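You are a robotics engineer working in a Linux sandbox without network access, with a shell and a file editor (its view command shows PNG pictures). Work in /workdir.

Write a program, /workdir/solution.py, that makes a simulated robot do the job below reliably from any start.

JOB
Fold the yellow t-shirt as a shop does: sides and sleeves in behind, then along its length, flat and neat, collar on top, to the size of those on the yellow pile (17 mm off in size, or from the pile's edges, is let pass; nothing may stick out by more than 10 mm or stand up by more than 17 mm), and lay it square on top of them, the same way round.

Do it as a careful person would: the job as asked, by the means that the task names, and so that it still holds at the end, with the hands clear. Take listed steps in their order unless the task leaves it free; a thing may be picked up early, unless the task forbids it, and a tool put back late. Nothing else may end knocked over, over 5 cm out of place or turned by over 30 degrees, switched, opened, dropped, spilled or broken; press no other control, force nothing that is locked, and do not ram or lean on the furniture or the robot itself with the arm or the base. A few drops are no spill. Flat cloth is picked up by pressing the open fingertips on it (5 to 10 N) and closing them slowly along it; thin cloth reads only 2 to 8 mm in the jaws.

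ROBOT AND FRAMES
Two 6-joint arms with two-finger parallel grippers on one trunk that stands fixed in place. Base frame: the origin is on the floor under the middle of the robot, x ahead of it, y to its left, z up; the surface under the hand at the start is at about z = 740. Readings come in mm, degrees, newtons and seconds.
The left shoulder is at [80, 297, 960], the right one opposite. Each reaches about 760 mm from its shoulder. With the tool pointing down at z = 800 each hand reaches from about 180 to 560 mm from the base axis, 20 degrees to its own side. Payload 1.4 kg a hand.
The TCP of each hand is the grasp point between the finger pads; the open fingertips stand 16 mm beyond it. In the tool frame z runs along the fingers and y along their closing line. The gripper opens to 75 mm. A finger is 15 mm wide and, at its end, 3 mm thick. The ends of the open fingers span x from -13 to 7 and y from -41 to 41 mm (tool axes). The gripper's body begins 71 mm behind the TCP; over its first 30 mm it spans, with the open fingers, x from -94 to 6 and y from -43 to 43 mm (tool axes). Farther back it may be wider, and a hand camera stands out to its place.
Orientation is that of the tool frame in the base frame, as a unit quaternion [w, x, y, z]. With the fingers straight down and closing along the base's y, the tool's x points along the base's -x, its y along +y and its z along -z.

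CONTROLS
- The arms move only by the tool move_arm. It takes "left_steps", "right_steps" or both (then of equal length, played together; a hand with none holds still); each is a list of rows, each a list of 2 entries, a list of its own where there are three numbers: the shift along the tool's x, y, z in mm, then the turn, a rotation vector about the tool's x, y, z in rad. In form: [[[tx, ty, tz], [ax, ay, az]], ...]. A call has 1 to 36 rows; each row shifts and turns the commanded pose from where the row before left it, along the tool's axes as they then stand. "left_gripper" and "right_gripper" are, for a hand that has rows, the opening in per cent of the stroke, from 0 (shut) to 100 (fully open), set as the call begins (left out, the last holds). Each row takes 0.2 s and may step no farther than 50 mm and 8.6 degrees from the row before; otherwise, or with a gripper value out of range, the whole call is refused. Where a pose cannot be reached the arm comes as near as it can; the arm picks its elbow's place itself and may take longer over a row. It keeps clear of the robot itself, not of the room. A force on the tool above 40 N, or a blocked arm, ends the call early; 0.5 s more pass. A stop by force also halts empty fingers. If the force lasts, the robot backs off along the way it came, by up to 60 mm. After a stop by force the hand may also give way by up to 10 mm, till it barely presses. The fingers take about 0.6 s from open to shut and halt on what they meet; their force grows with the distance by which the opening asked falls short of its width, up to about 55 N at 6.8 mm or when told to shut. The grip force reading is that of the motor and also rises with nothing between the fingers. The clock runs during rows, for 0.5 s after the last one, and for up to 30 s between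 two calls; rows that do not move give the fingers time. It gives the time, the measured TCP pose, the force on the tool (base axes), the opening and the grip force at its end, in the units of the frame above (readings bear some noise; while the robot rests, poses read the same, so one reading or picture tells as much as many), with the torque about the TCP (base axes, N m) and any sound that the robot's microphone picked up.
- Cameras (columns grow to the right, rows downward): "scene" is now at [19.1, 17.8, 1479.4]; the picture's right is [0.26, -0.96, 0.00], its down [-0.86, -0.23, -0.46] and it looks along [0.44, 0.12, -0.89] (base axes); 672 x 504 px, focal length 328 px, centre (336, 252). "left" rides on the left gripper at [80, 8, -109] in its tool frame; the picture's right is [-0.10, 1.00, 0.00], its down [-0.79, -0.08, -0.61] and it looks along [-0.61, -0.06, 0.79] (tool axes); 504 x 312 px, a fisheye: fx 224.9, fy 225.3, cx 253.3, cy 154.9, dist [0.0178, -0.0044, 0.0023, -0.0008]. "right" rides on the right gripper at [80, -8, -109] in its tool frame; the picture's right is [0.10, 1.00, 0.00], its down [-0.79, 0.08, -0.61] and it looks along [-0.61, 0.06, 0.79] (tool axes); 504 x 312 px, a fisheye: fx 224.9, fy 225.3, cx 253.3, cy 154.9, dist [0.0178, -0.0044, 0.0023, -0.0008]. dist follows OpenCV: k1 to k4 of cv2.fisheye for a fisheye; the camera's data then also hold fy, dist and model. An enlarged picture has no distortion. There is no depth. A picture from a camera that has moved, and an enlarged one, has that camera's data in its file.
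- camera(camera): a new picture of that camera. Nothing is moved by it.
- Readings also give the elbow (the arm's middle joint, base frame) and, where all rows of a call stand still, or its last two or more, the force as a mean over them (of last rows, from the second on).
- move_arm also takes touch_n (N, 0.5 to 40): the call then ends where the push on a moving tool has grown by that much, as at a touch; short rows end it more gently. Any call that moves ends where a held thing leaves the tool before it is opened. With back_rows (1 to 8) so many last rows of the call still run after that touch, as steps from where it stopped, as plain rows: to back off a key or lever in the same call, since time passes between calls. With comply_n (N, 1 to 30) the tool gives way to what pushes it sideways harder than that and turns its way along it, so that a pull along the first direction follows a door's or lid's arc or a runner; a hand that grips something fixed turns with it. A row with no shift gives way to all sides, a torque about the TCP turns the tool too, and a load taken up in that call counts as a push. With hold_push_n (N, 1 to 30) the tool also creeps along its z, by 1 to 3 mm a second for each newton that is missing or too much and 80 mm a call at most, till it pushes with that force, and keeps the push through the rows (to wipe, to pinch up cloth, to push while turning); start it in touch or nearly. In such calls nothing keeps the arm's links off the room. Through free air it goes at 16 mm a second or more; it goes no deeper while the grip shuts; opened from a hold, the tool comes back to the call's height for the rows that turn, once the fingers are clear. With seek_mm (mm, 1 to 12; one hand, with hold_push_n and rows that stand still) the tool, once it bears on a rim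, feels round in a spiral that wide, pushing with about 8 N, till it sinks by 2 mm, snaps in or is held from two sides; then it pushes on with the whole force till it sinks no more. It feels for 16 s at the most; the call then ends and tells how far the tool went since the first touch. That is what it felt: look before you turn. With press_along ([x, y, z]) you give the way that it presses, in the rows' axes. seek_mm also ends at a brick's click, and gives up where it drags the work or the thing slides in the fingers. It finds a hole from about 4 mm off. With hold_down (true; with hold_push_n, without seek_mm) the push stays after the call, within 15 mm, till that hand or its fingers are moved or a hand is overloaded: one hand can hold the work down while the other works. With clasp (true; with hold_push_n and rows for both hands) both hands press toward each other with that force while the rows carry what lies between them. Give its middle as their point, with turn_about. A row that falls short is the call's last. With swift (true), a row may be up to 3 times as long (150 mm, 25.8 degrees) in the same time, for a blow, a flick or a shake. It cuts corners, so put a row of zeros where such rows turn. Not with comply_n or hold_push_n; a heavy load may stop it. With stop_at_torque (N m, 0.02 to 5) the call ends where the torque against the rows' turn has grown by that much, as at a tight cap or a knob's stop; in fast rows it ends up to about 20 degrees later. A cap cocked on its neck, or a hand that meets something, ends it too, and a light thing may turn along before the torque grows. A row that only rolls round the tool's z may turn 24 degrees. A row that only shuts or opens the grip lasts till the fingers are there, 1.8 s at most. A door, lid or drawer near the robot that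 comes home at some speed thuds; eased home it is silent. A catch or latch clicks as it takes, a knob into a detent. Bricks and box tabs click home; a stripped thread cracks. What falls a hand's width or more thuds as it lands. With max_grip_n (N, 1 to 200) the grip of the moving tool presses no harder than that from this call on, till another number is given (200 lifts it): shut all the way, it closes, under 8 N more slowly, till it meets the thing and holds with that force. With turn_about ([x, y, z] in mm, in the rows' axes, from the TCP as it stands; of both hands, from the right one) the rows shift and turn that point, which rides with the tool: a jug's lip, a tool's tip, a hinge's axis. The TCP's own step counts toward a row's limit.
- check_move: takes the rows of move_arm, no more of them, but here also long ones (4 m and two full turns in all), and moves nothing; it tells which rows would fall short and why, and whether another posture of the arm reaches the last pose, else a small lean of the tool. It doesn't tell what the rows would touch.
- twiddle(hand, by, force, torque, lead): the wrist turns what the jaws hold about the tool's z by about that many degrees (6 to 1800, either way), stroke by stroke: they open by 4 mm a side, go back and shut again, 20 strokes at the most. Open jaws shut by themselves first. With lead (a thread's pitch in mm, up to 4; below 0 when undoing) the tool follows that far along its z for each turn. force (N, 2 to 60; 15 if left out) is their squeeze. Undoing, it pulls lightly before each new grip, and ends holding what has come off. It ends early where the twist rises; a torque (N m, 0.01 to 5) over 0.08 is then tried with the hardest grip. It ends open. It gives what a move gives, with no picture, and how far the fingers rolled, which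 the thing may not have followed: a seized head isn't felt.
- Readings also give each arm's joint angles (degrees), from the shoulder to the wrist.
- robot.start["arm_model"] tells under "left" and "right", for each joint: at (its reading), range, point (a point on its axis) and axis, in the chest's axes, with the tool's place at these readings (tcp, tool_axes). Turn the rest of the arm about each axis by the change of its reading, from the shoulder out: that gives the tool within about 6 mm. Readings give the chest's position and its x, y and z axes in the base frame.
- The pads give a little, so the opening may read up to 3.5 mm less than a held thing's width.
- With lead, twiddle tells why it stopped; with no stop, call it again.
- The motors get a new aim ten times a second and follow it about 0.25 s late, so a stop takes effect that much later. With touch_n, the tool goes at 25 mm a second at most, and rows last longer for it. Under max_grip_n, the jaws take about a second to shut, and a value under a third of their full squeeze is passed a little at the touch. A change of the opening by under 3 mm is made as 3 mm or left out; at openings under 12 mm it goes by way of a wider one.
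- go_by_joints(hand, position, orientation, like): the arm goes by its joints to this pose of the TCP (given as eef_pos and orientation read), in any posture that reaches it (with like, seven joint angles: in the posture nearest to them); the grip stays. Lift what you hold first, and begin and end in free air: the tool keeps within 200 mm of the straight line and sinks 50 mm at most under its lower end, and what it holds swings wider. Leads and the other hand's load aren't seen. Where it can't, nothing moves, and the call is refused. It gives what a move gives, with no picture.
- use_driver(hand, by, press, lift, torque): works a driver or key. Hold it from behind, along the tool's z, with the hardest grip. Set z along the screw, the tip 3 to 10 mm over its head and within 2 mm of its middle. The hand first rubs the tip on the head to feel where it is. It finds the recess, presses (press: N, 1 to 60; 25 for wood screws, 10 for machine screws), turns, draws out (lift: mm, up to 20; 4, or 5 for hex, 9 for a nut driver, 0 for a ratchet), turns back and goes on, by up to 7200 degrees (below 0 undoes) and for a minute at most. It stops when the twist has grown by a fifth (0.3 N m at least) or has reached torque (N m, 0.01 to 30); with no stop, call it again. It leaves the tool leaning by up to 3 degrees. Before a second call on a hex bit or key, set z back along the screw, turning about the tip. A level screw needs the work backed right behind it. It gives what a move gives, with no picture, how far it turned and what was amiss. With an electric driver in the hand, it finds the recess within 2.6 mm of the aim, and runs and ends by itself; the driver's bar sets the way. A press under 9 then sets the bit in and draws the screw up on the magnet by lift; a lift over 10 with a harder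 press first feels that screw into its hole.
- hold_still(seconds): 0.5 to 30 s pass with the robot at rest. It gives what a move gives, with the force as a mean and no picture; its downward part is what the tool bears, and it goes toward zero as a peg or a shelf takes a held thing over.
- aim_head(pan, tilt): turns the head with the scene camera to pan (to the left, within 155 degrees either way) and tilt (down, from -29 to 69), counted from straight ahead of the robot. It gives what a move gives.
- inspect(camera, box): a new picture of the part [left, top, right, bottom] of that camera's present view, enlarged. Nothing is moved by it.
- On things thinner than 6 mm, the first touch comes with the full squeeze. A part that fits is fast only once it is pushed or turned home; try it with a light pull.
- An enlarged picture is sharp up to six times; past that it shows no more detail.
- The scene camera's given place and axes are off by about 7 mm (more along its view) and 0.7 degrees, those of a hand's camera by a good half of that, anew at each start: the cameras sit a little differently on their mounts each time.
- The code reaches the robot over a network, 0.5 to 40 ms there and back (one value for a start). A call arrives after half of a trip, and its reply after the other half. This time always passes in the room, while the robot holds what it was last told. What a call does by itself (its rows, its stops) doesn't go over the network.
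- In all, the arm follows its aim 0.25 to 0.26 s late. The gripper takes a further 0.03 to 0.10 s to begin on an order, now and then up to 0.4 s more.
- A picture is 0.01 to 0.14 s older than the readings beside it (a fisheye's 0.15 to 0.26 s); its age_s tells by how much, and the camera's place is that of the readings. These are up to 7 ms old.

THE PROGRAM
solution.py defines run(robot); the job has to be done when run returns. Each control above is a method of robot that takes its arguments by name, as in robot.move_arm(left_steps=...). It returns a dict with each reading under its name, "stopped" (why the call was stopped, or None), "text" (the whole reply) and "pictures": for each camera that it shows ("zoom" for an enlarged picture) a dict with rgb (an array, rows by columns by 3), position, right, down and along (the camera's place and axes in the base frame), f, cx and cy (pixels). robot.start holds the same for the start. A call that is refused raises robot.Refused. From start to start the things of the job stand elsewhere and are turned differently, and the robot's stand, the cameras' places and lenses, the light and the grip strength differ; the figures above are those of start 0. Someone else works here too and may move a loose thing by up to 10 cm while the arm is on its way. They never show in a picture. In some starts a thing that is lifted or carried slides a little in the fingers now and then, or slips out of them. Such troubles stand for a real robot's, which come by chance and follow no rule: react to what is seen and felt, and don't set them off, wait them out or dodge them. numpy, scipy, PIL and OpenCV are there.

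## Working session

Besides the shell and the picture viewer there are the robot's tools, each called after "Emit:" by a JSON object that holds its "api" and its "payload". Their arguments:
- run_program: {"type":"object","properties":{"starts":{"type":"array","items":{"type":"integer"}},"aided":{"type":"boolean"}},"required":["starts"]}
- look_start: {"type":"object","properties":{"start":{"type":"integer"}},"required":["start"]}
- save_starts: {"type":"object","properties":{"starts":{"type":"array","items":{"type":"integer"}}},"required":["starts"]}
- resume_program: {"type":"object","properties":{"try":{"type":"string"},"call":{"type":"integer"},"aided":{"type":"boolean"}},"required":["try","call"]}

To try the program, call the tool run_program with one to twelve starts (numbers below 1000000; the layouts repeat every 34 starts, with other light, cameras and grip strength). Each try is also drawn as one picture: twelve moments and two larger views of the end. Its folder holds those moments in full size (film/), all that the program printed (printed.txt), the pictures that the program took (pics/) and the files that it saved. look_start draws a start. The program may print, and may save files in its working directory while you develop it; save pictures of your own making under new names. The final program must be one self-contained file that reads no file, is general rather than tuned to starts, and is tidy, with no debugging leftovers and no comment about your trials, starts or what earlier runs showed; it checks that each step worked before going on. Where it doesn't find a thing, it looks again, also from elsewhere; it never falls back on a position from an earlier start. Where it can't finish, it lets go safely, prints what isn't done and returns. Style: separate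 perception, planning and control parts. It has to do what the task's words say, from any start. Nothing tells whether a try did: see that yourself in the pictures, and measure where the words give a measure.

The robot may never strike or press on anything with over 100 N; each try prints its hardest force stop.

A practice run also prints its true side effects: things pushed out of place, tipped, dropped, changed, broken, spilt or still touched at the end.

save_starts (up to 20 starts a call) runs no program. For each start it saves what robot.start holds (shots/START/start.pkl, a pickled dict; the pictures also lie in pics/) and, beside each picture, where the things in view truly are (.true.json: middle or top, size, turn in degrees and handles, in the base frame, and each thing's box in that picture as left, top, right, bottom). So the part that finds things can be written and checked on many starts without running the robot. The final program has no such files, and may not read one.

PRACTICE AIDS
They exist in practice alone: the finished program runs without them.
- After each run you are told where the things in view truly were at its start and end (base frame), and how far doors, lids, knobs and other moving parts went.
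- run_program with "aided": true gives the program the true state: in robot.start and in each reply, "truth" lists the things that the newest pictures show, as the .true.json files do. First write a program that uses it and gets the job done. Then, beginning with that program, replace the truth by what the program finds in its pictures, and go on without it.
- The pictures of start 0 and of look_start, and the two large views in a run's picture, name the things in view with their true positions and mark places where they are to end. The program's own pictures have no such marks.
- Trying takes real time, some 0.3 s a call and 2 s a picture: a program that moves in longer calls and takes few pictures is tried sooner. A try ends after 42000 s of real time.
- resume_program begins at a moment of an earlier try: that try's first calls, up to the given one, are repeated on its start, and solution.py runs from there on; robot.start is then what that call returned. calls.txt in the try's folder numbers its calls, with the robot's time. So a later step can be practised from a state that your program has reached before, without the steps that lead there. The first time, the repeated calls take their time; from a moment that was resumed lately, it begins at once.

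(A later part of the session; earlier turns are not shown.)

```bash
cd /workdir/dev; cat f1.py
```

```text
"""Folds the yellow t-shirt as a shop does and lays it square on the pile.

The shirt is turned, laid on its face with one side folded in, folded on the other side and along its length, and then
drawn onto the pile and squared up. Lengths are in mm and angles in degrees; joint angles and rotation vectors are in
radians. The parts of this file: geometry, perception, planning (arms, cloth), control, and the job itself.
"""
import contextlib
import copy
from dataclasses import astuple, dataclass, replace

import cv2
import numpy as np
from scipy import ndimage
from scipy.optimize import least_squares
from scipy.spatial import cKDTree
from scipy.spatial.transform import Rotation as Rot


class Setback(Exception):
    """A step has gone wrong; another look and another try may mend it."""


# ---------------------------------------------------------------- geometry

def wrap(degrees):
    return (degrees + 180) % 360 - 180


def direction(degrees):
    return np.array([np.cos(np.radians(degrees)), np.sin(np.radians(degrees))])


def bearing(way):
    return np.degrees(np.arctan2(way[..., 1], way[..., 0]))


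def rotated(point, degrees):
    return point[0] * direction(degrees) + point[1] * direction(degrees + 90)


def rectangle(u0, u1, half_width):
    return np.array([(u0, half_width), (u0, -half_width), (u1, -half_width), (u1, half_width)], float)


def mirrored(half):
    """The whole outline from its left half, which ends on the middle line."""
    return np.vstack([half, np.array(half[-2::-1]) * (1, -1)])


def along_outline(outline, spacing):
    return np.vstack([np.linspace(a, b, max(1, int(np.linalg.norm(b - a) / spacing)), endpoint=False)
                      for a, b in zip(outline, np.roll(outline, -1, 0))])


def signed_area(ring):
    return (ring[:, 0] * np.roll(ring[:, 1], -1) - ring[:, 1] * np.roll(ring[:, 0], -1)).sum() / 2


def outward_normals(ring, reach):
    tangent = np.roll(ring, -reach, 0) - np.roll(ring, reach, 0)
    tangent /= np.linalg.norm(tangent, axis=1, keepdims=True) + 1e-9
    return np.sign(signed_area(ring)) * tangent[:, ::-1] * (1, -1)


def line_fit(x, y):
    """Slope and offset of a line through the points, little swayed by bumps."""
    fit = np.polyfit(x, y, 1)
    for _ in range(5):
        fit = np.polyfit(x, y, 1, w=1 / np.hypot(1, (y - np.polyval(fit, x)) / 3))
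    return fit


class Frame:
    """A shirt's place on the table: u runs toward the collar from the middle of the other end, v to the left."""

    def __init__(self, origin, angle):
        self.origin, self.angle = np.array(origin, float), float(angle)
        self.u, self.v = direction(angle), direction(angle + 90)

    @classmethod
    def through(cls, point, xy, angle):
        """The frame at this angle whose point (u, v) lies at xy."""
        return cls(xy - rotated(point, angle), angle)

    def at(self, u, v):
        return self.origin + np.multiply.outer(u, self.u) + np.multiply.outer(v, self.v)

    def put(self, points):
        return self.at(*np.moveaxis(np.asarray(points, float), -1, 0))

    def local(self, xy):
        return (np.asarray(xy) - self.origin) @ np.array([self.u, self.v]).T

    def moved(self, shift, turn=0.0, about=(0, 0)):
        """The frame with its point `about` shifted along u and v, and turned about that point."""
        return Frame.through(about, self.put(np.add(about, shift)), self.angle + turn)


TABLE_Z = 740.0
PLATE = np.array([[-120.0, -415.0, 820.0], [163.0, 415.0, 882.0]])      # the box that carries the arms

OPEN_MIDDLE = (216.0, 0.0)
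OPEN_OUTLINE = mirrored([(0, 164.5), (259, 165), (261, 169), (251, 195), (252, 204), (330, 256), (339, 255), (363, 216),
                         (388, 170), (406, 127), (430, 65), (442, 53), (433, 42), (428, 22), (427, 0)])
FIRST_FOLD = np.array([(0.0, 96.0), (418.0, 99.0)])        # its line, on the shirt lying face down
FLAPPED_OUTLINE = np.vstack([FIRST_FOLD, OPEN_OUTLINE[OPEN_OUTLINE[:, 1] < 80]])

FOLDED_LENGTH, FOLDED_WIDTH = 229.0, 189.0
FOLDED_MIDDLE = (112.0, 0.0)
PILE_OUTLINE = mirrored([(1, 50), (9, 85), (25, 91), (200, 91), (204, 88), (213, 62), (221, 50), (214, 38), (210, 0)])
PILE_MIDDLE = (113.0, 2.0)
PILE_TOP_Z, PILE_RIM_Z = 782.0, 768.0       # where cloth comes to lie on the pile, and where its outline is widest
PRINT_HEIGHT = 22.0                         # of the folded shirt's print over what the shirt lies on


# ---------------------------------------------------------------- perception

class Camera:
    """A picture with its lens and its pose in the base frame."""

    def __init__(self, picture):
        self.rgb = picture["rgb"]
        self.position = np.array(picture["position"], float)
        axes = np.array([picture["right"], picture["down"], picture["along"]], float).T
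        self.axes = Rot.from_matrix(axes).as_matrix()
        self.focal = np.array([picture["f"], picture.get("fy", picture["f"])], float)
        self.centre = np.array([picture["cx"], picture["cy"]], float) - 0.5
        self.dist = np.array(picture["dist"]) if picture.get("model") == "fisheye" else None

    def moved(self, change, pivot):
        """The camera shifted by change[:3] and turned by the rotation vector change[3:] about the pivot."""
        other, turn = copy.copy(self), Rot.from_rotvec(change[3:]).as_matrix()
        other.position = pivot + turn @ (self.position - pivot) + change[:3]
        other.axes = turn @ self.axes
        return other

    def _bend(self, angle):
        return 1 + sum(k * angle ** (2 * i + 2) for i, k in enumerate(self.dist))

    def project(self, points):
        local = (np.asarray(points, float) - self.position) @ self.axes
        if self.dist is None:
            return self.centre + self.focal * local[..., :2] / local[..., 2:]
        radius = np.linalg.norm(local[..., :2], axis=-1, keepdims=True) + 1e-9
        angle = np.arctan2(radius, local[..., 2:])
        return self.centre + self.focal * local[..., :2] / radius * angle * self._bend(angle)

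    def pixels(self, xy, z):
        return self.project(np.concatenate([xy, np.full_like(xy[..., :1], z)], -1)).astype(np.float32)

    def local_rays(self, pixels):
        flat = (np.asarray(pixels, float) - self.centre) / self.focal
        if self.dist is None:
            rays = np.concatenate([flat, np.ones_like(flat[..., :1])], -1)
            return rays / np.linalg.norm(rays, axis=-1, keepdims=True)
        angle = radius = np.linalg.norm(flat, axis=-1, keepdims=True) + 1e-9
        for _ in range(5):
            angle = radius / self._bend(angle)
        return np.concatenate([flat / radius * np.sin(angle), np.cos(angle)], -1)

    def hit(self, local_rays, z):
        """Where rays meet the level plane at height z."""
        rays = local_rays @ self.axes.T
        return self.position[:2] + rays[:, :2] * ((z - self.position[2]) / np.minimum(rays[:, 2], -0.02))[:, None]

    def seen_at(self, xy, z, plane):
        """Where points at height z appear in a view from above that is drawn for the height of the plane."""
        foot, height = self.position[:2], self.position[2]
        return foot + (xy - foot) * (height - plane) / (height - z)


class Grid:
    """The cells of a view from above: rows run against x, columns against y."""

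    X, Y, CELL = (960, 60), (700, -760), 1.5

    def __init__(self):
        x, y = np.arange(*self.X, -self.CELL), np.arange(*self.Y, -self.CELL)
        self.xy = np.stack(np.meshgrid(x, y, indexing="ij"), -1)

    def index(self, xy):
        """(column, row) of base-frame points."""
        return (self.xy[0, 0] - xy)[..., ::-1] / self.CELL

    def point(self, index):
        return self.xy[0, 0] - self.CELL * np.asarray(index, float)[..., ::-1]

    def fill(self, polygon):
        mask = np.zeros(self.xy.shape[:2], np.uint8)
        cv2.fillPoly(mask, [np.round(self.index(polygon) * 16).astype(np.int32)], 1, shift=4)
        return mask > 0

    def sample(self, image, xy):
        at = self.index(xy)
        return ndimage.map_coordinates(image, [at[..., 1], at[..., 0]], order=1, mode="nearest")

    def area(self, mask):
        return mask.sum() * self.CELL ** 2

    def contour(self, mask):
        contours, _ = cv2.findContours(mask.astype(np.uint8), cv2.RETR_EXTERNAL, cv2.CHAIN_APPROX_NONE)
        return self.point(max(contours, key=len)[:, 0])

    def distance(self, mask):
        """The signed distance to the edge of the mask, below zero inside."""
        mask = mask.astype(np.uint8)
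        outside = cv2.distanceTransform(1 - mask, cv2.DIST_L2, cv2.DIST_MASK_PRECISE)
        inside = cv2.distanceTransform(mask, cv2.DIST_L2, cv2.DIST_MASK_PRECISE)
        return cv2.GaussianBlur((outside - inside + mask - 0.5) * self.CELL, (0, 0), 1.0)


GRID = Grid()


def linear_light(rgb, blur):
    """The logarithm of each colour's light with the tone curve undone, so that sun and shade differ by a constant."""
    level = cv2.GaussianBlur(rgb.astype(np.float32), (0, 0), blur)
    return np.log((level + 6) / (268 - level))


def yellowness(rgb):
    light = linear_light(rgb, 0.8)
    return light[..., 1] - light[..., 2]


def brightness(rgb, blur=0.8):
    return cv2.GaussianBlur(rgb.max(2).astype(np.float32), (0, 0), blur)


def cloth_level(values):
    """The yellowness half way between the table's and the cloth's."""
    level = 0.8
    for _ in range(3):
        if min((values > level).sum(), (values < level).sum()) < 50:
            break
        level = (np.median(values[values > level]) + np.median(values[values < level])) / 2
    return float(np.clip(level, 0.55, 1.15))


def ink(rgb):
    """1 on the shirt's print, which is darker and less red than the cloth round it; 0 on cloth, table and robot."""
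    light = linear_light(rgb, 1.0)
    red, yellow = light[..., 0] - light[..., 1], light[..., 1] - light[..., 2]
    cloth = (yellow > 0.8) & (light[..., 0] > -1.15)
    if not cloth.any():
        return np.zeros_like(red)
    pale = np.clip((np.median(red[cloth]) - red - 0.15) / 0.3, 0, 1)
    coloured = np.clip((yellow - 0.2 * np.median(yellow[cloth])) / 0.1, 0, 1)
    return pale * coloured * (light[..., 1] < np.percentile(light[..., 1][cloth], 80))


def edge_rays(camera):
    """Rays (camera axes) down to the places where cloth meets table, leaving out the dark robot."""
    yellow, bright = yellowness(camera.rgb), brightness(camera.rgb)
    level = cloth_level(yellow[bright > 70])
    cloth = yellow > level
    if not (cloth & (bright > 70)).any():
        return np.zeros((0, 3))
    usable = ~ndimage.binary_dilation(bright < 0.5 * np.percentile(bright[cloth & (bright > 70)], 25), iterations=4)
    pixels = []
    for axis, (a, b) in enumerate(((np.s_[:, :-1], np.s_[:, 1:]), (np.s_[:-1], np.s_[1:]))):
        rows, columns = np.nonzero((cloth[a] != cloth[b]) & usable[a])
        found = np.c_[columns, rows].astype(float)
        first, second = yellow[a][rows, columns], yellow[b][rows, columns]
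        found[:, axis] += (level - first) / (second - first)
        pixels.append(found)
    rays = camera.local_rays(np.vstack(pixels))
    return rays[rays @ camera.axes[2] < -0.15]


def register(camera, field, z, prior, pivot):
    """Move the camera till the cloth edges that it sees lie on those of the distance field.

    Gives the move, its covariance, and which edge points then agree.
    """
    rays = edge_rays(camera)
    rays = rays[np.abs(GRID.sample(field, camera.hit(rays, z))) < 80]
    rays = rays[::max(1, len(rays) // 500)]
    change, belief = np.zeros(6), np.linalg.inv(prior)
    if len(rays) < 30:
        return change, prior, np.zeros(1, bool)

    def gaps(move):
        return GRID.sample(field, camera.moved(move, pivot).hit(rays, z))

    for width in (40, 30, 20, 14, 10, 7, 5, 4, 3, 2.5, 2, 2, 2):
        gap = gaps(change)
        slope = np.array([(gaps(change + step) - gap) / step.sum() for step in np.diag([0.3] * 3 + [0.001] * 3)]).T
        noise = np.maximum(np.linalg.norm(slope[:, 3:], axis=1) / camera.focal[0], 1.0)
        weight = 1 / (1 + (gap / noise / width) ** 2) ** 2 / (2 * noise * width) ** 2
        normal = slope.T @ (weight[:, None] * slope) + belief
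        change = change - np.linalg.solve(normal, slope.T @ (weight * gap) + belief @ change)
    return change, np.linalg.inv(normal), np.abs(gap) < 2.5 * noise


def steadied(camera, earlier, pile):
    """A hand's camera, moved till the table round the pile lies as in an earlier picture from about the same place."""
    pixels = np.stack(np.meshgrid(np.arange(12, 492, 3), np.arange(12, 300, 3)), -1).reshape(-1, 2)
    rays = earlier.local_rays(pixels)
    rim = earlier.pixels(along_outline(pile.put(rectangle(-70, 300, 165)), 20), PILE_TOP_Z)
    off_pile = np.array([cv2.pointPolygonTest(rim, (float(x), float(y)), False) < 0 for x, y in pixels])
    off_fingers = (np.abs(pixels[:, 0] - 260) > 170) | (pixels[:, 1] < 105)
    usable = off_pile & off_fingers & (rays[:, 2] > np.cos(np.radians(58))) & (rays @ earlier.axes[2] < -0.3)
    if usable.sum() < 300:
        return camera
    columns, rows = pixels[usable].T
    points = np.c_[earlier.hit(rays[usable], TABLE_Z), np.full(usable.sum(), TABLE_Z)]
    move, freedom = np.zeros(6), np.r_[6, 6, 6, [0.04] * 3]
    for blur in 10, 4, 1.5:
        then, now = (brightness(rgb, blur) - brightness(rgb, 3 * blur) for rgb in (earlier.rgb, camera.rgb))
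        wanted = then[rows, columns]

        def gaps(x):
            at = camera.moved(x * freedom, camera.position).project(points)
            seen = ndimage.map_coordinates(now, at.T[::-1], order=1, mode="nearest")
            return np.r_[3 * (seen - wanted) / (wanted.std() + 1e-3), x]

        move = least_squares(gaps, move, loss="soft_l1", max_nfev=20).x
    note(f"  steadied {(move * freedom)[:3]} {np.degrees((move * freedom)[3:])} n {usable.sum()}")
    return camera.moved(move * freedom, camera.position) if np.abs(move).max() < 5 else camera


def fingertip_pixel(camera, expected):
    """The point of the dark finger near the expected pixel, or None where it doesn't stand out."""
    left, top = np.round(expected).astype(int) - 24
    window = brightness(camera.rgb, 0.7)[top:top + 60, left:left + 49]
    finger, ground = np.percentile(window[-15:], 10), np.percentile(window[:8], 10)
    labels, _ = ndimage.label(window < (finger + ground) / 2)
    if ground < 1.7 * finger + 10 or not labels[-1].any():
        return None
    rows, columns = np.nonzero(labels == np.bincount(labels[-1])[1:].argmax() + 1)
    point = rows <= rows.min() + 2
    if rows.min() < 3 or point.sum() > 24:
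        return None
    return np.array([columns[point].mean() + left, rows.min() + top])


class View:
    """A picture (of the polygon) redrawn from above, as if all that it shows lay at height z."""

    def __init__(self, camera, z, polygon=None):
        self.camera, self.z, self.polygon, self.pixels = camera, z, polygon, camera.pixels(GRID.xy, z)
        self.seen = self.render(np.ones(camera.rgb.shape[:2], np.float32)) > 0.999
< truncated lines 344-425 >
...ells.any(1)], end * np.where(cells[cells.any(1)], end * u, -np.inf).max(1)


class SpreadShirt(Shirt):
    """A shirt lying wide. Its outline is bent smoothly onto the cloth's edge, to tell where each point has got to."""

    KNOTS = np.array([(u, v) for u in (0, 110, 220, 330, 440) for v in (-260, -130, 0, 130, 260)], float)
    FREEDOM = np.r_[40, 25, 25, [9] * len(KNOTS)]

    def __init__(self, stage, view, mask, guess):
        super().__init__(stage, view, mask)
        self.guess, self.weights = guess, np.zeros((len(self.FREEDOM), 2))
        points, edge = along_outline(stage.outline, 5), guess.local(GRID.contour(mask))
        edge, edge_normals, basis = edge[::3], outward_normals(edge, 4)[::3], self._basis(points)
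        for width in (30, 30, 20, 20, 14, 10, 10, 7, 7, 5, 5, 4, 4):
            bent = points + basis @ self.weights
            normals = outward_normals(bent, 1)
            ours, theirs = np.c_[bent, width * normals], np.c_[edge, width * edge_normals]
            i = np.r_[np.arange(len(bent)), cKDTree(ours).query(theirs)[1]]
            j = np.r_[cKDTree(theirs).query(ours)[1], np.arange(len(edge))]
            gaps = np.linalg.norm(edge[j] - bent[i], axis=1)
            trust = 1 / (1 + (gaps / width) ** 2) / width
            ways = np.vstack([normals[i], 0.15 * normals[i, ::-1] * (1, -1)]) * np.tile(trust, 2)[:, None]
            rows = (np.tile(basis[i], (2, 1))[:, :, None] * ways[:, None]).reshape(len(ways), -1)
            wanted = (np.tile(edge[j] - points[i], (2, 1)) * ways).sum(1)
            self.weights = np.linalg.solve(rows.T @ rows + 4 * np.eye(rows.shape[1]), rows.T @ wanted).reshape(-1, 2)
        self.fits = (gaps < 8).mean() > 0.72 and np.abs(self.weights[1:]).max() < 3.5
        hem, collar = self.at((0, 0)), self.at((430, 0))
        self.frame = Frame(hem, guess.angle + wrap(bearing(collar - hem) - guess.angle))
        note(f"{stage.name}: shift {guess.local(hem)} {self.frame.angle - guess.angle:.1f} share {(gaps < 8).mean():.2f} strain {np.abs(self.weights[1:]).max():.1f} at {self.frame.put(OPEN_MIDDLE)} {self.frame.angle:.1f}")
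        keep(stage.name, view, self.frame, [self.at(along_outline(stage.outline, 10))])

    def _basis(self, points):
        bumps = np.exp(-((points[..., None, :] - self.KNOTS) ** 2).sum(-1) / (2 * 110 ** 2))
        return np.concatenate([np.ones_like(points[..., :1]), (points - (220, 0)) / 200, bumps], -1) * self.FREEDOM

    def at(self, points):
        points = np.asarray(points, float)
        return self.guess.put(points + self._basis(points) @ self.weights)


class FoldedShirt(Shirt):
    """A shirt with both sides folded in: its frame runs along them."""

    def __init__(self, stage, view, mask, guess):
        super().__init__(stage, view, mask)
        length = stage.outline[:, 0].max()
        frame = Frame.through((length / 2, 0), GRID.xy[mask].mean(0), guess.angle)
        for _ in range(3):
            slope, offset = np.mean([line_fit(*self.side_edge(frame, side, (20, length - 45))) for side in (1, -1)], 0)
            frame = frame.moved((0, offset), np.degrees(np.arctan(slope)))
            frame = frame.moved((np.median(self.end_edge(frame, -1, (-70, 70))[1]), 0))
        self.frame = Frame(frame.origin, wrap(frame.angle))
        self.sides = {side: self.side_edge(frame, side, (10, length - 35)) for side in (1, -1)}
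        self.collar_end = self.end_edge(frame, 1, (-85, 85))
        self.length = np.percentile(self.collar_end[1], 95)
        self.width = np.median(self.sides[1][1]) - np.median(self.sides[-1][1])
        self.fits = abs(self.length - length) < 50 and abs(self.width - FOLDED_WIDTH) < 40
        ring = frame.local(GRID.contour(mask))
        self.rim = np.c_[ring, outward_normals(ring, 5)][::2]
        note(f"{stage.name}: at {frame.origin} {frame.angle:.1f} shift {guess.local(frame.origin)} {frame.angle - guess.angle:.1f} left {self.sides[1][1][::int(length / 10)]} right {self.sides[-1][1][::int(length / 10)]} end {self.length:.0f} width {self.width:.0f} {self.collar_end[1][::17]}")
        keep(stage.name, view, frame, [frame.put(stage.outline)], z=view.z, u=(-40, length + 30), v=(-150, 150))

    def side_at(self, side, u):
        return float(np.interp(u, *self.sides[side]))


class Packet(FoldedShirt):
    """The fully folded shirt. Where its edges don't stand out, it is followed by its print."""

    PRINT_U, PRINT_V = (6, 170), (-57, 58)

    def __init__(self, stage, view, mask, guess):
        super().__init__(stage, view, mask, guess)
        # A thick thing seen at a slant looks larger than it is; two heights together leave its true outline.
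        self.field = GRID.distance(mask & View(view.camera, view.z - 4).cloth & View(view.camera, view.z + 4).cloth)
        self.template = self._print(view.camera, ink(view.camera.rgb), self.frame, TABLE_Z + PRINT_HEIGHT, 0)

    def _print(self, camera, image, frame, z, margin):
        u, v = (np.arange(a - margin, b + margin, GRID.CELL) for a, b in (self.PRINT_U, self.PRINT_V))
        pixels = camera.pixels(frame.at(*np.meshgrid(u, v, indexing="ij")), z)
        return cv2.GaussianBlur(cv2.remap(image, pixels, None, cv2.INTER_LINEAR), (0, 0), 1.2)

    def find_print(self, camera, guess, reach=45, turn=24):
        """The shirt's frame on the pile as its print tells it, or None."""
        image, found = ink(camera.rgb), []
        for angle in np.arange(-turn, turn + 1, 1.5):
            frame = guess.moved((0, 0), angle, FOLDED_MIDDLE)
            seen = self._print(camera, image, frame, PILE_TOP_Z + PRINT_HEIGHT, reach)
            scores = np.nan_to_num(cv2.matchTemplate(seen, self.template, cv2.TM_CCOEFF_NORMED))
            _, score, _, place = cv2.minMaxLoc(scores)
            found.append((score, frame.angle, *frame.put(np.array(place[::-1]) * GRID.CELL - reach + FOLDED_MIDDLE)))
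        found = np.array(found)
        _, angle, *middle = np.average(found, 0, np.exp((found[:, 0] - found[:, 0].max()) / 0.015))
        note(f"  print {guess.local(middle) - FOLDED_MIDDLE} {angle - guess.angle:.1f} score {found[:, 0].max():.2f}")
        return Frame.through(FOLDED_MIDDLE, middle, angle) if found[:, 0].max() > 0.45 else None

    def find_on_pile(self, camera, bare, guess):
        """The shirt's frame on the pile, seen from above, or None. `bare` is the distance field of the pile alone.

        The print gives a first idea. Unless the shirt hangs far over, the outlines of shirt and pile together then
        have to make the one that is seen.
        """
        printed = self.find_print(camera, guess)
        if printed is None or GRID.sample(bare, printed.put(PACKET.outline)).max() > 60:
            return printed
        rays = edge_rays(camera)
        heights = np.interp(printed.local(camera.hit(rays, PILE_TOP_Z + 12))[:, 0], (150, 215), (PRINT_HEIGHT - 2, 7))
        edge = printed.local(camera.hit(rays, PILE_TOP_Z + heights)) - FOLDED_MIDDLE
        to_pile = GRID.sample(bare, camera.hit(rays, PILE_RIM_Z))
        near = np.nonzero((np.minimum(to_pile, GRID.sample(self.field, self.frame.put(edge + FOLDED_MIDDLE))) < 25)
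                          & (to_pile > -8))[0]
        if len(near) < 100:
            return printed
        edge, to_pile = edge[near[::len(near) // 100]], to_pile[near[::len(near) // 100]]
        steps = np.arange(-20, 21, 2.0)
        moves = np.stack(np.meshgrid(steps, steps, steps[::2] / 2), -1).reshape(-1, 3)
        (u, v), (cos, sin) = np.moveaxis(edge - moves[:, None, :2], -1, 0), direction(moves[:, 2:])
        points = np.stack([u * cos + v * sin, v * cos - u * sin], -1)
        gaps = np.minimum(GRID.sample(self.field, self.frame.put(points + FOLDED_MIDDLE)), to_pile)
        costs = 12 * np.log1p((gaps / 4) ** 2).mean(1) + ((moves / (7, 7, 4)) ** 2).sum(1) / 2
        move = np.average(moves, 0, np.exp(costs.min() - costs))
        note(f"  union {move} cost {costs.min():.1f} overhang {np.percentile(to_pile, [50, 90, 98])}")
        return printed.moved(move[:2], move[2], FOLDED_MIDDLE)


@dataclass(eq=False)
class Stage:
    """A stage of the folding: the shirt's outline, the height at which it shows, and how it is measured."""
    name: str
    outline: np.ndarray
    z: float
    kind: type


OPEN = Stage("open", OPEN_OUTLINE, TABLE_Z + 2, SpreadShirt)
FLAPPED = Stage("folded on one side", FLAPPED_OUTLINE, TABLE_Z + 2, SpreadShirt)
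STRIP = Stage("folded on both sides", rectangle(0, 430, FOLDED_WIDTH / 2), TABLE_Z + 6, FoldedShirt)
PACKET = Stage("folded", rectangle(0, 225, FOLDED_WIDTH / 2), TABLE_Z + 14, Packet)


def follow_edges(view, mask, rim, guess, reach, turn):
    """The frame in which the rim (u, v, outward normal) lies on the cloth's edge, or None. The robot may hide some."""
    bright = view.render(brightness(view.camera.rgb, 1.0))
    dark = ndimage.binary_dilation(bright < 0.5 * np.percentile(bright[mask], 25), iterations=3) & ~mask
    field, dark, points, normals = GRID.distance(mask), dark.astype(np.float32), rim[:, :2], rim[:, 2:]

    def place(x):
        return guess.moved(x[:2], x[2], points.mean(0))

    def gaps(x):
        hidden = GRID.sample(dark, place(x).put(points + 5 * normals)) > 0.5
        return np.where(hidden, 4.0, GRID.sample(field, place(x).put(points)))

    def fit(x, width):
        return least_squares(gaps, x, loss="cauchy", f_scale=width, x_scale=[1, 1, 0.6], max_nfev=15)

    shifts = (-0.6 * reach, 0, 0.6 * reach)
    starts = sorted(((du, dv, angle) for du in shifts for dv in shifts for angle in (-turn / 2, turn / 2)),
                    key=lambda x: np.minimum(np.abs(gaps(x)), 25).sum())
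    x = fit(min((fit(x, 6) for x in starts[:3]), key=lambda result: result.cost).x, 2.5).x
    note(f"  edges {x} share {(np.abs(gaps(x)) < 3.5).mean():.2f}")
    sound = (np.abs(gaps(x)) < 3.5).mean() > 0.35 and np.hypot(*x[:2]) < 1.6 * reach and abs(x[2]) < 2 * turn
    return place(x) if sound else None


class Eyes:
    """Finds the shirt and the pile with the scene camera."""

    AIMS = ((-10, 60), (-24, 64), (4, 56), (-10, 60))      # of the head: pan and tilt

    def __init__(self, robot):
        self.robot, self.scene, self.pile, self.pile_view = robot, None, None, None
        self.alarmed = False

    def close_up(self, polygon, z):
        """An enlarged picture of the polygon."""
        pixels, size = self.scene.pixels(polygon, z), np.array(self.scene.rgb.shape[1::-1])
        half = min((np.ptp(pixels, axis=0) / size).max(), 1) * size / 2
        middle = np.clip((pixels.max(0) + pixels.min(0)) / 2, half, size - half)
        box = [int(x) for x in np.r_[middle - half, middle + half]]
        return Camera(self.robot.inspect(camera="scene", box=box)["pictures"]["zoom"])

    def _view(self, polygon, z):
        return View(self.close_up(polygon, z), z, polygon)

    def _off_pile(self):
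        return True if self.pile is None else ~GRID.fill(self.pile.put(rectangle(-14, 234, 106)))

    def glimpse(self, stage, guess):
        """The patch of cloth that lies where the shirt is guessed to be."""
        around = rectangle(-60, stage.outline[:, 0].max() + 60, 300 if stage.kind is SpreadShirt else 200)
        view = self._view(guess.put(around), stage.z)
        return Shirt(stage, view, view.patch(guess.put(stage.outline), self._off_pile()))

    def _measure(self, stage, guess):
        """The shirt near the guess, if it lies there as it should at this stage; else None."""
        seen = self.glimpse(stage, guess)
        fullness = GRID.area(seen.mask) / abs(signed_area(stage.outline))
        note(f"  area {fullness:.2f} whole {seen.view.shows_all_of(seen.mask)}")
        if not (0.72 < fullness < 1.25 and seen.view.shows_all_of(seen.mask)):
            return None
        shirt = stage.kind(stage, seen.view, seen.mask, guess)
        return shirt if shirt.fits else None

    def search(self, stages):
        """Look all over the table for the pile, and for the shirt at one of the (stage, angles)."""
        for pan, tilt in self.AIMS:
            self.robot.aim_head(pan=pan, tilt=tilt)
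            self.scene = Camera(self.robot.camera(camera="scene")["pictures"]["scene"])
            for stage, angles in stages:
                rough = match_outline((View(self.scene, stage.z).cloth & self._off_pile()) - 0.5, stage.outline, angles)
                pile = find_pile(View(self.scene, PILE_RIM_Z), rough.put(stage.outline))
                note(f"SEARCH {stage.name} aim {pan} rough {rough.origin} {rough.angle:.0f} pile {pile and (pile.put(PILE_MIDDLE), round(pile.angle, 1))}")
                self.pile = pile or self.pile
                shirt = self.pile and self._measure(stage, rough)
                if shirt:
                    return shirt
        raise Setback("the shirt can't be found lying flat" if self.pile else "the pile can't be found")

    def find(self, places):
        """The shirt at one of the (stage, frame), or wherever else it has got to."""
        for stage, frame in places:
            shirt = self._measure(stage, frame)
            if shirt:
                return shirt
        return self.search([(stage, frame.angle + np.arange(-40, 41, 4)) for stage, frame in places])

    def measure_pile(self, packet):
        """Look closely at the pile. Gives False if it isn't where it was, after searching for it."""
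        self.pile_view = self._view(self.pile.put(rectangle(-120, 350, 220)), PILE_RIM_Z)
        pile = find_pile(self.pile_view, packet.frame.put(rectangle(0, packet.length, packet.width / 2 + 5)))
        note(f"PILE {pile and (pile.put((108, 0)), round(pile.angle, 1))}")
        if pile is None:
            self.search([(PACKET, [packet.frame.angle])])
        self.pile = pile or self.pile
        return pile is not None

    def check_unmoved(self, view):
        """Make sure that no cloth has come to lie where the view showed none. Twice in a row, it is only the light."""
        bare = view.seen & GRID.fill(view.polygon) & (GRID.distance(view.cloth) > 8)
        new = ndimage.binary_opening(self._view(view.polygon, view.z).cloth & bare, iterations=2)
        note(f"  new cloth {GRID.area(new):.0f}")
        self.alarmed = GRID.area(new) > 1500 and not self.alarmed
        if self.alarmed:
            raise Setback("something on the table has been moved")

    def follow(self, shirt, part, guess, reach, turn):
        """The frame of a folded shirt that is being pulled, from a part of its rim that is on the table; or None."""
        rim = shirt.rim[part(*shirt.rim[:, :2].T)]
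        view = self._view(guess.put(rim[:, :2].mean(0) + rectangle(-160, 160, 160)), shirt.stage.z)
        mask = view.patch(guess.put(rim[:, :2].mean(0) + rectangle(-50, 50, 50)))
        found = follow_edges(view, mask, rim, guess, reach, turn) if mask.any() else None
        keep("follow", view, guess, [(found or guess).put(rim[i:i + 1, :2]) for i in range(0, len(rim), 2)], z=view.z, u=(-90, 330), v=(-190, 190))
        return found
```

```bash
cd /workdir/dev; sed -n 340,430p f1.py
```

```text
    def __init__(self, camera, z, polygon=None):
        self.camera, self.z, self.polygon, self.pixels = camera, z, polygon, camera.pixels(GRID.xy, z)
        self.seen = self.render(np.ones(camera.rgb.shape[:2], np.float32)) > 0.999
        yellow = self.render(yellowness(camera.rgb))
        colour = cv2.GaussianBlur(self.render(camera.rgb.astype(np.float32)), (0, 0), 2)
        lit = colour.max(2) > 45
        cloth = (yellow > cloth_level(yellow[lit])) & lit & (colour[..., 1] > 0.56 * colour[..., 0])
        self.cloth = ndimage.binary_fill_holes(ndimage.binary_opening(cloth, iterations=2))

    def render(self, image):
        return cv2.remap(image, self.pixels, None, cv2.INTER_LINEAR)

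    def patch(self, polygon, where=True):
        """The patch of cloth that covers most of the polygon; empty if there is none."""
        labels, _ = ndimage.label(self.cloth & where)
        counts = np.bincount(labels[GRID.fill(polygon)], minlength=2)[1:]
        return (labels == counts.argmax() + 1) & (counts.max() > 500)

    def shows_all_of(self, mask):
        return self.seen[ndimage.binary_dilation(mask, iterations=3)].all()


def match_outline(evidence, outline, angles):
    """The frame in which the outline holds most of the evidence and has least of it around."""
    step, size, middle = 4, 60, (outline[:, 0].max() / 2, 0)
    coarse = cv2.resize(evidence.astype(np.float32), None, fx=1 / step, fy=1 / step, interpolation=cv2.INTER_AREA)
    coarse = cv2.copyMakeBorder(coarse, size, size, size, size, cv2.BORDER_CONSTANT, value=-0.5)
    matches = []
    for angle in angles:
        shape = Frame((0, 0), angle).put(outline - middle)
        body = np.zeros((2 * size + 1, 2 * size + 1), np.uint8)
        cv2.fillPoly(body, [np.round(size - shape[:, ::-1] / (GRID.CELL * step)).astype(np.int32)], 1)
        rim = cv2.dilate(body, np.ones((7, 7), np.uint8)) - body
        _, score, _, place = cv2.minMaxLoc(cv2.matchTemplate(coarse, body - rim.astype(np.float32), cv2.TM_CCORR))
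        matches.append((score, angle, place))
    _, angle, place = max(matches)
    return Frame.through(middle, GRID.point((np.array(place) + 0.5) * step), angle)


def find_pile(view, shirt):
    """The frame of the pile's top shirt, or None. What lies in the polygon `shirt` is left out."""
    camera = view.camera
    plate = rectangle(*PLATE[:, 0], PLATE[1, 1])
    unknown = ndimage.binary_dilation(GRID.fill(camera.seen_at(shirt, TABLE_Z, view.z)), iterations=5)
    unknown |= GRID.fill(camera.seen_at(plate, PLATE[1, 2], view.z))
    rough = match_outline(np.where(unknown, -0.1, view.cloth - 0.5), PILE_OUTLINE, range(-90, 90, 4))
    field, points = GRID.distance(view.cloth & ~unknown), along_outline(PILE_OUTLINE, 4)
    rim = rough.put(points)
    facing = ((camera.position[:2] - rim) * outward_normals(rim, 3)).sum(1) > 0
    clear = GRID.sample(GRID.distance(unknown), rim) > 20
    if clear.mean() < 0.4:
        return None

    def gaps(x):
        """Sides that face the camera stand out from the table at their foot, and less exactly."""
        edge = Frame(x[:2], x[2]).put(points)
        edge[facing] = camera.seen_at(edge[facing], TABLE_Z + 4, view.z)
        return (GRID.sample(field, edge) * np.where(facing, 0.3, 1.0))[clear]

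    x = np.r_[rough.origin, rough.angle]
    for width in (12, 3):
        x = least_squares(gaps, x, loss="cauchy", f_scale=width, x_scale=[1, 1, 0.4]).x
    return Frame(x[:2], x[2]) if (np.abs(gaps(x)) < 6).mean() > 0.75 else None


class Shirt:
    """The shirt as it was seen at one stage of the folding."""

    def __init__(self, stage, view, mask):
        self.stage, self.view, self.mask, self.field = stage, view, mask, GRID.distance(mask)

    def _cells(self, frame, u, v):
        return GRID.sample(self.mask.astype(np.float32), frame.at(*np.meshgrid(u, v, indexing="ij"))) > 0.5

    def side_edge(self, frame, side, u_range):
        """u and v along the cloth's left (side 1) or right (side -1) edge."""
        u, v = np.arange(*u_range, dtype=float), np.arange(-300.0, 300.0)
        cells = self._cells(frame, u, v)
        return u[cells.any(1)], side * np.where(cells[cells.any(1)], side * v, -np.inf).max(1)

    def end_edge(self, frame, end, v_range):
        """v and u along the cloth's collar end (end 1) or other end (end -1)."""
        u, v = np.arange(-60.0, 520.0), np.arange(*v_range, dtype=float)
        cells = self._cells(frame, u, v).T
        return v[cells.any(1)], end * np.where(cells[cells.any(1)], end * u, -np.inf).max(1)


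class SpreadShirt(Shirt):
    """A shirt lying wide. Its outline is bent smoothly onto the cloth's edge, to tell where each point has got to."""
```

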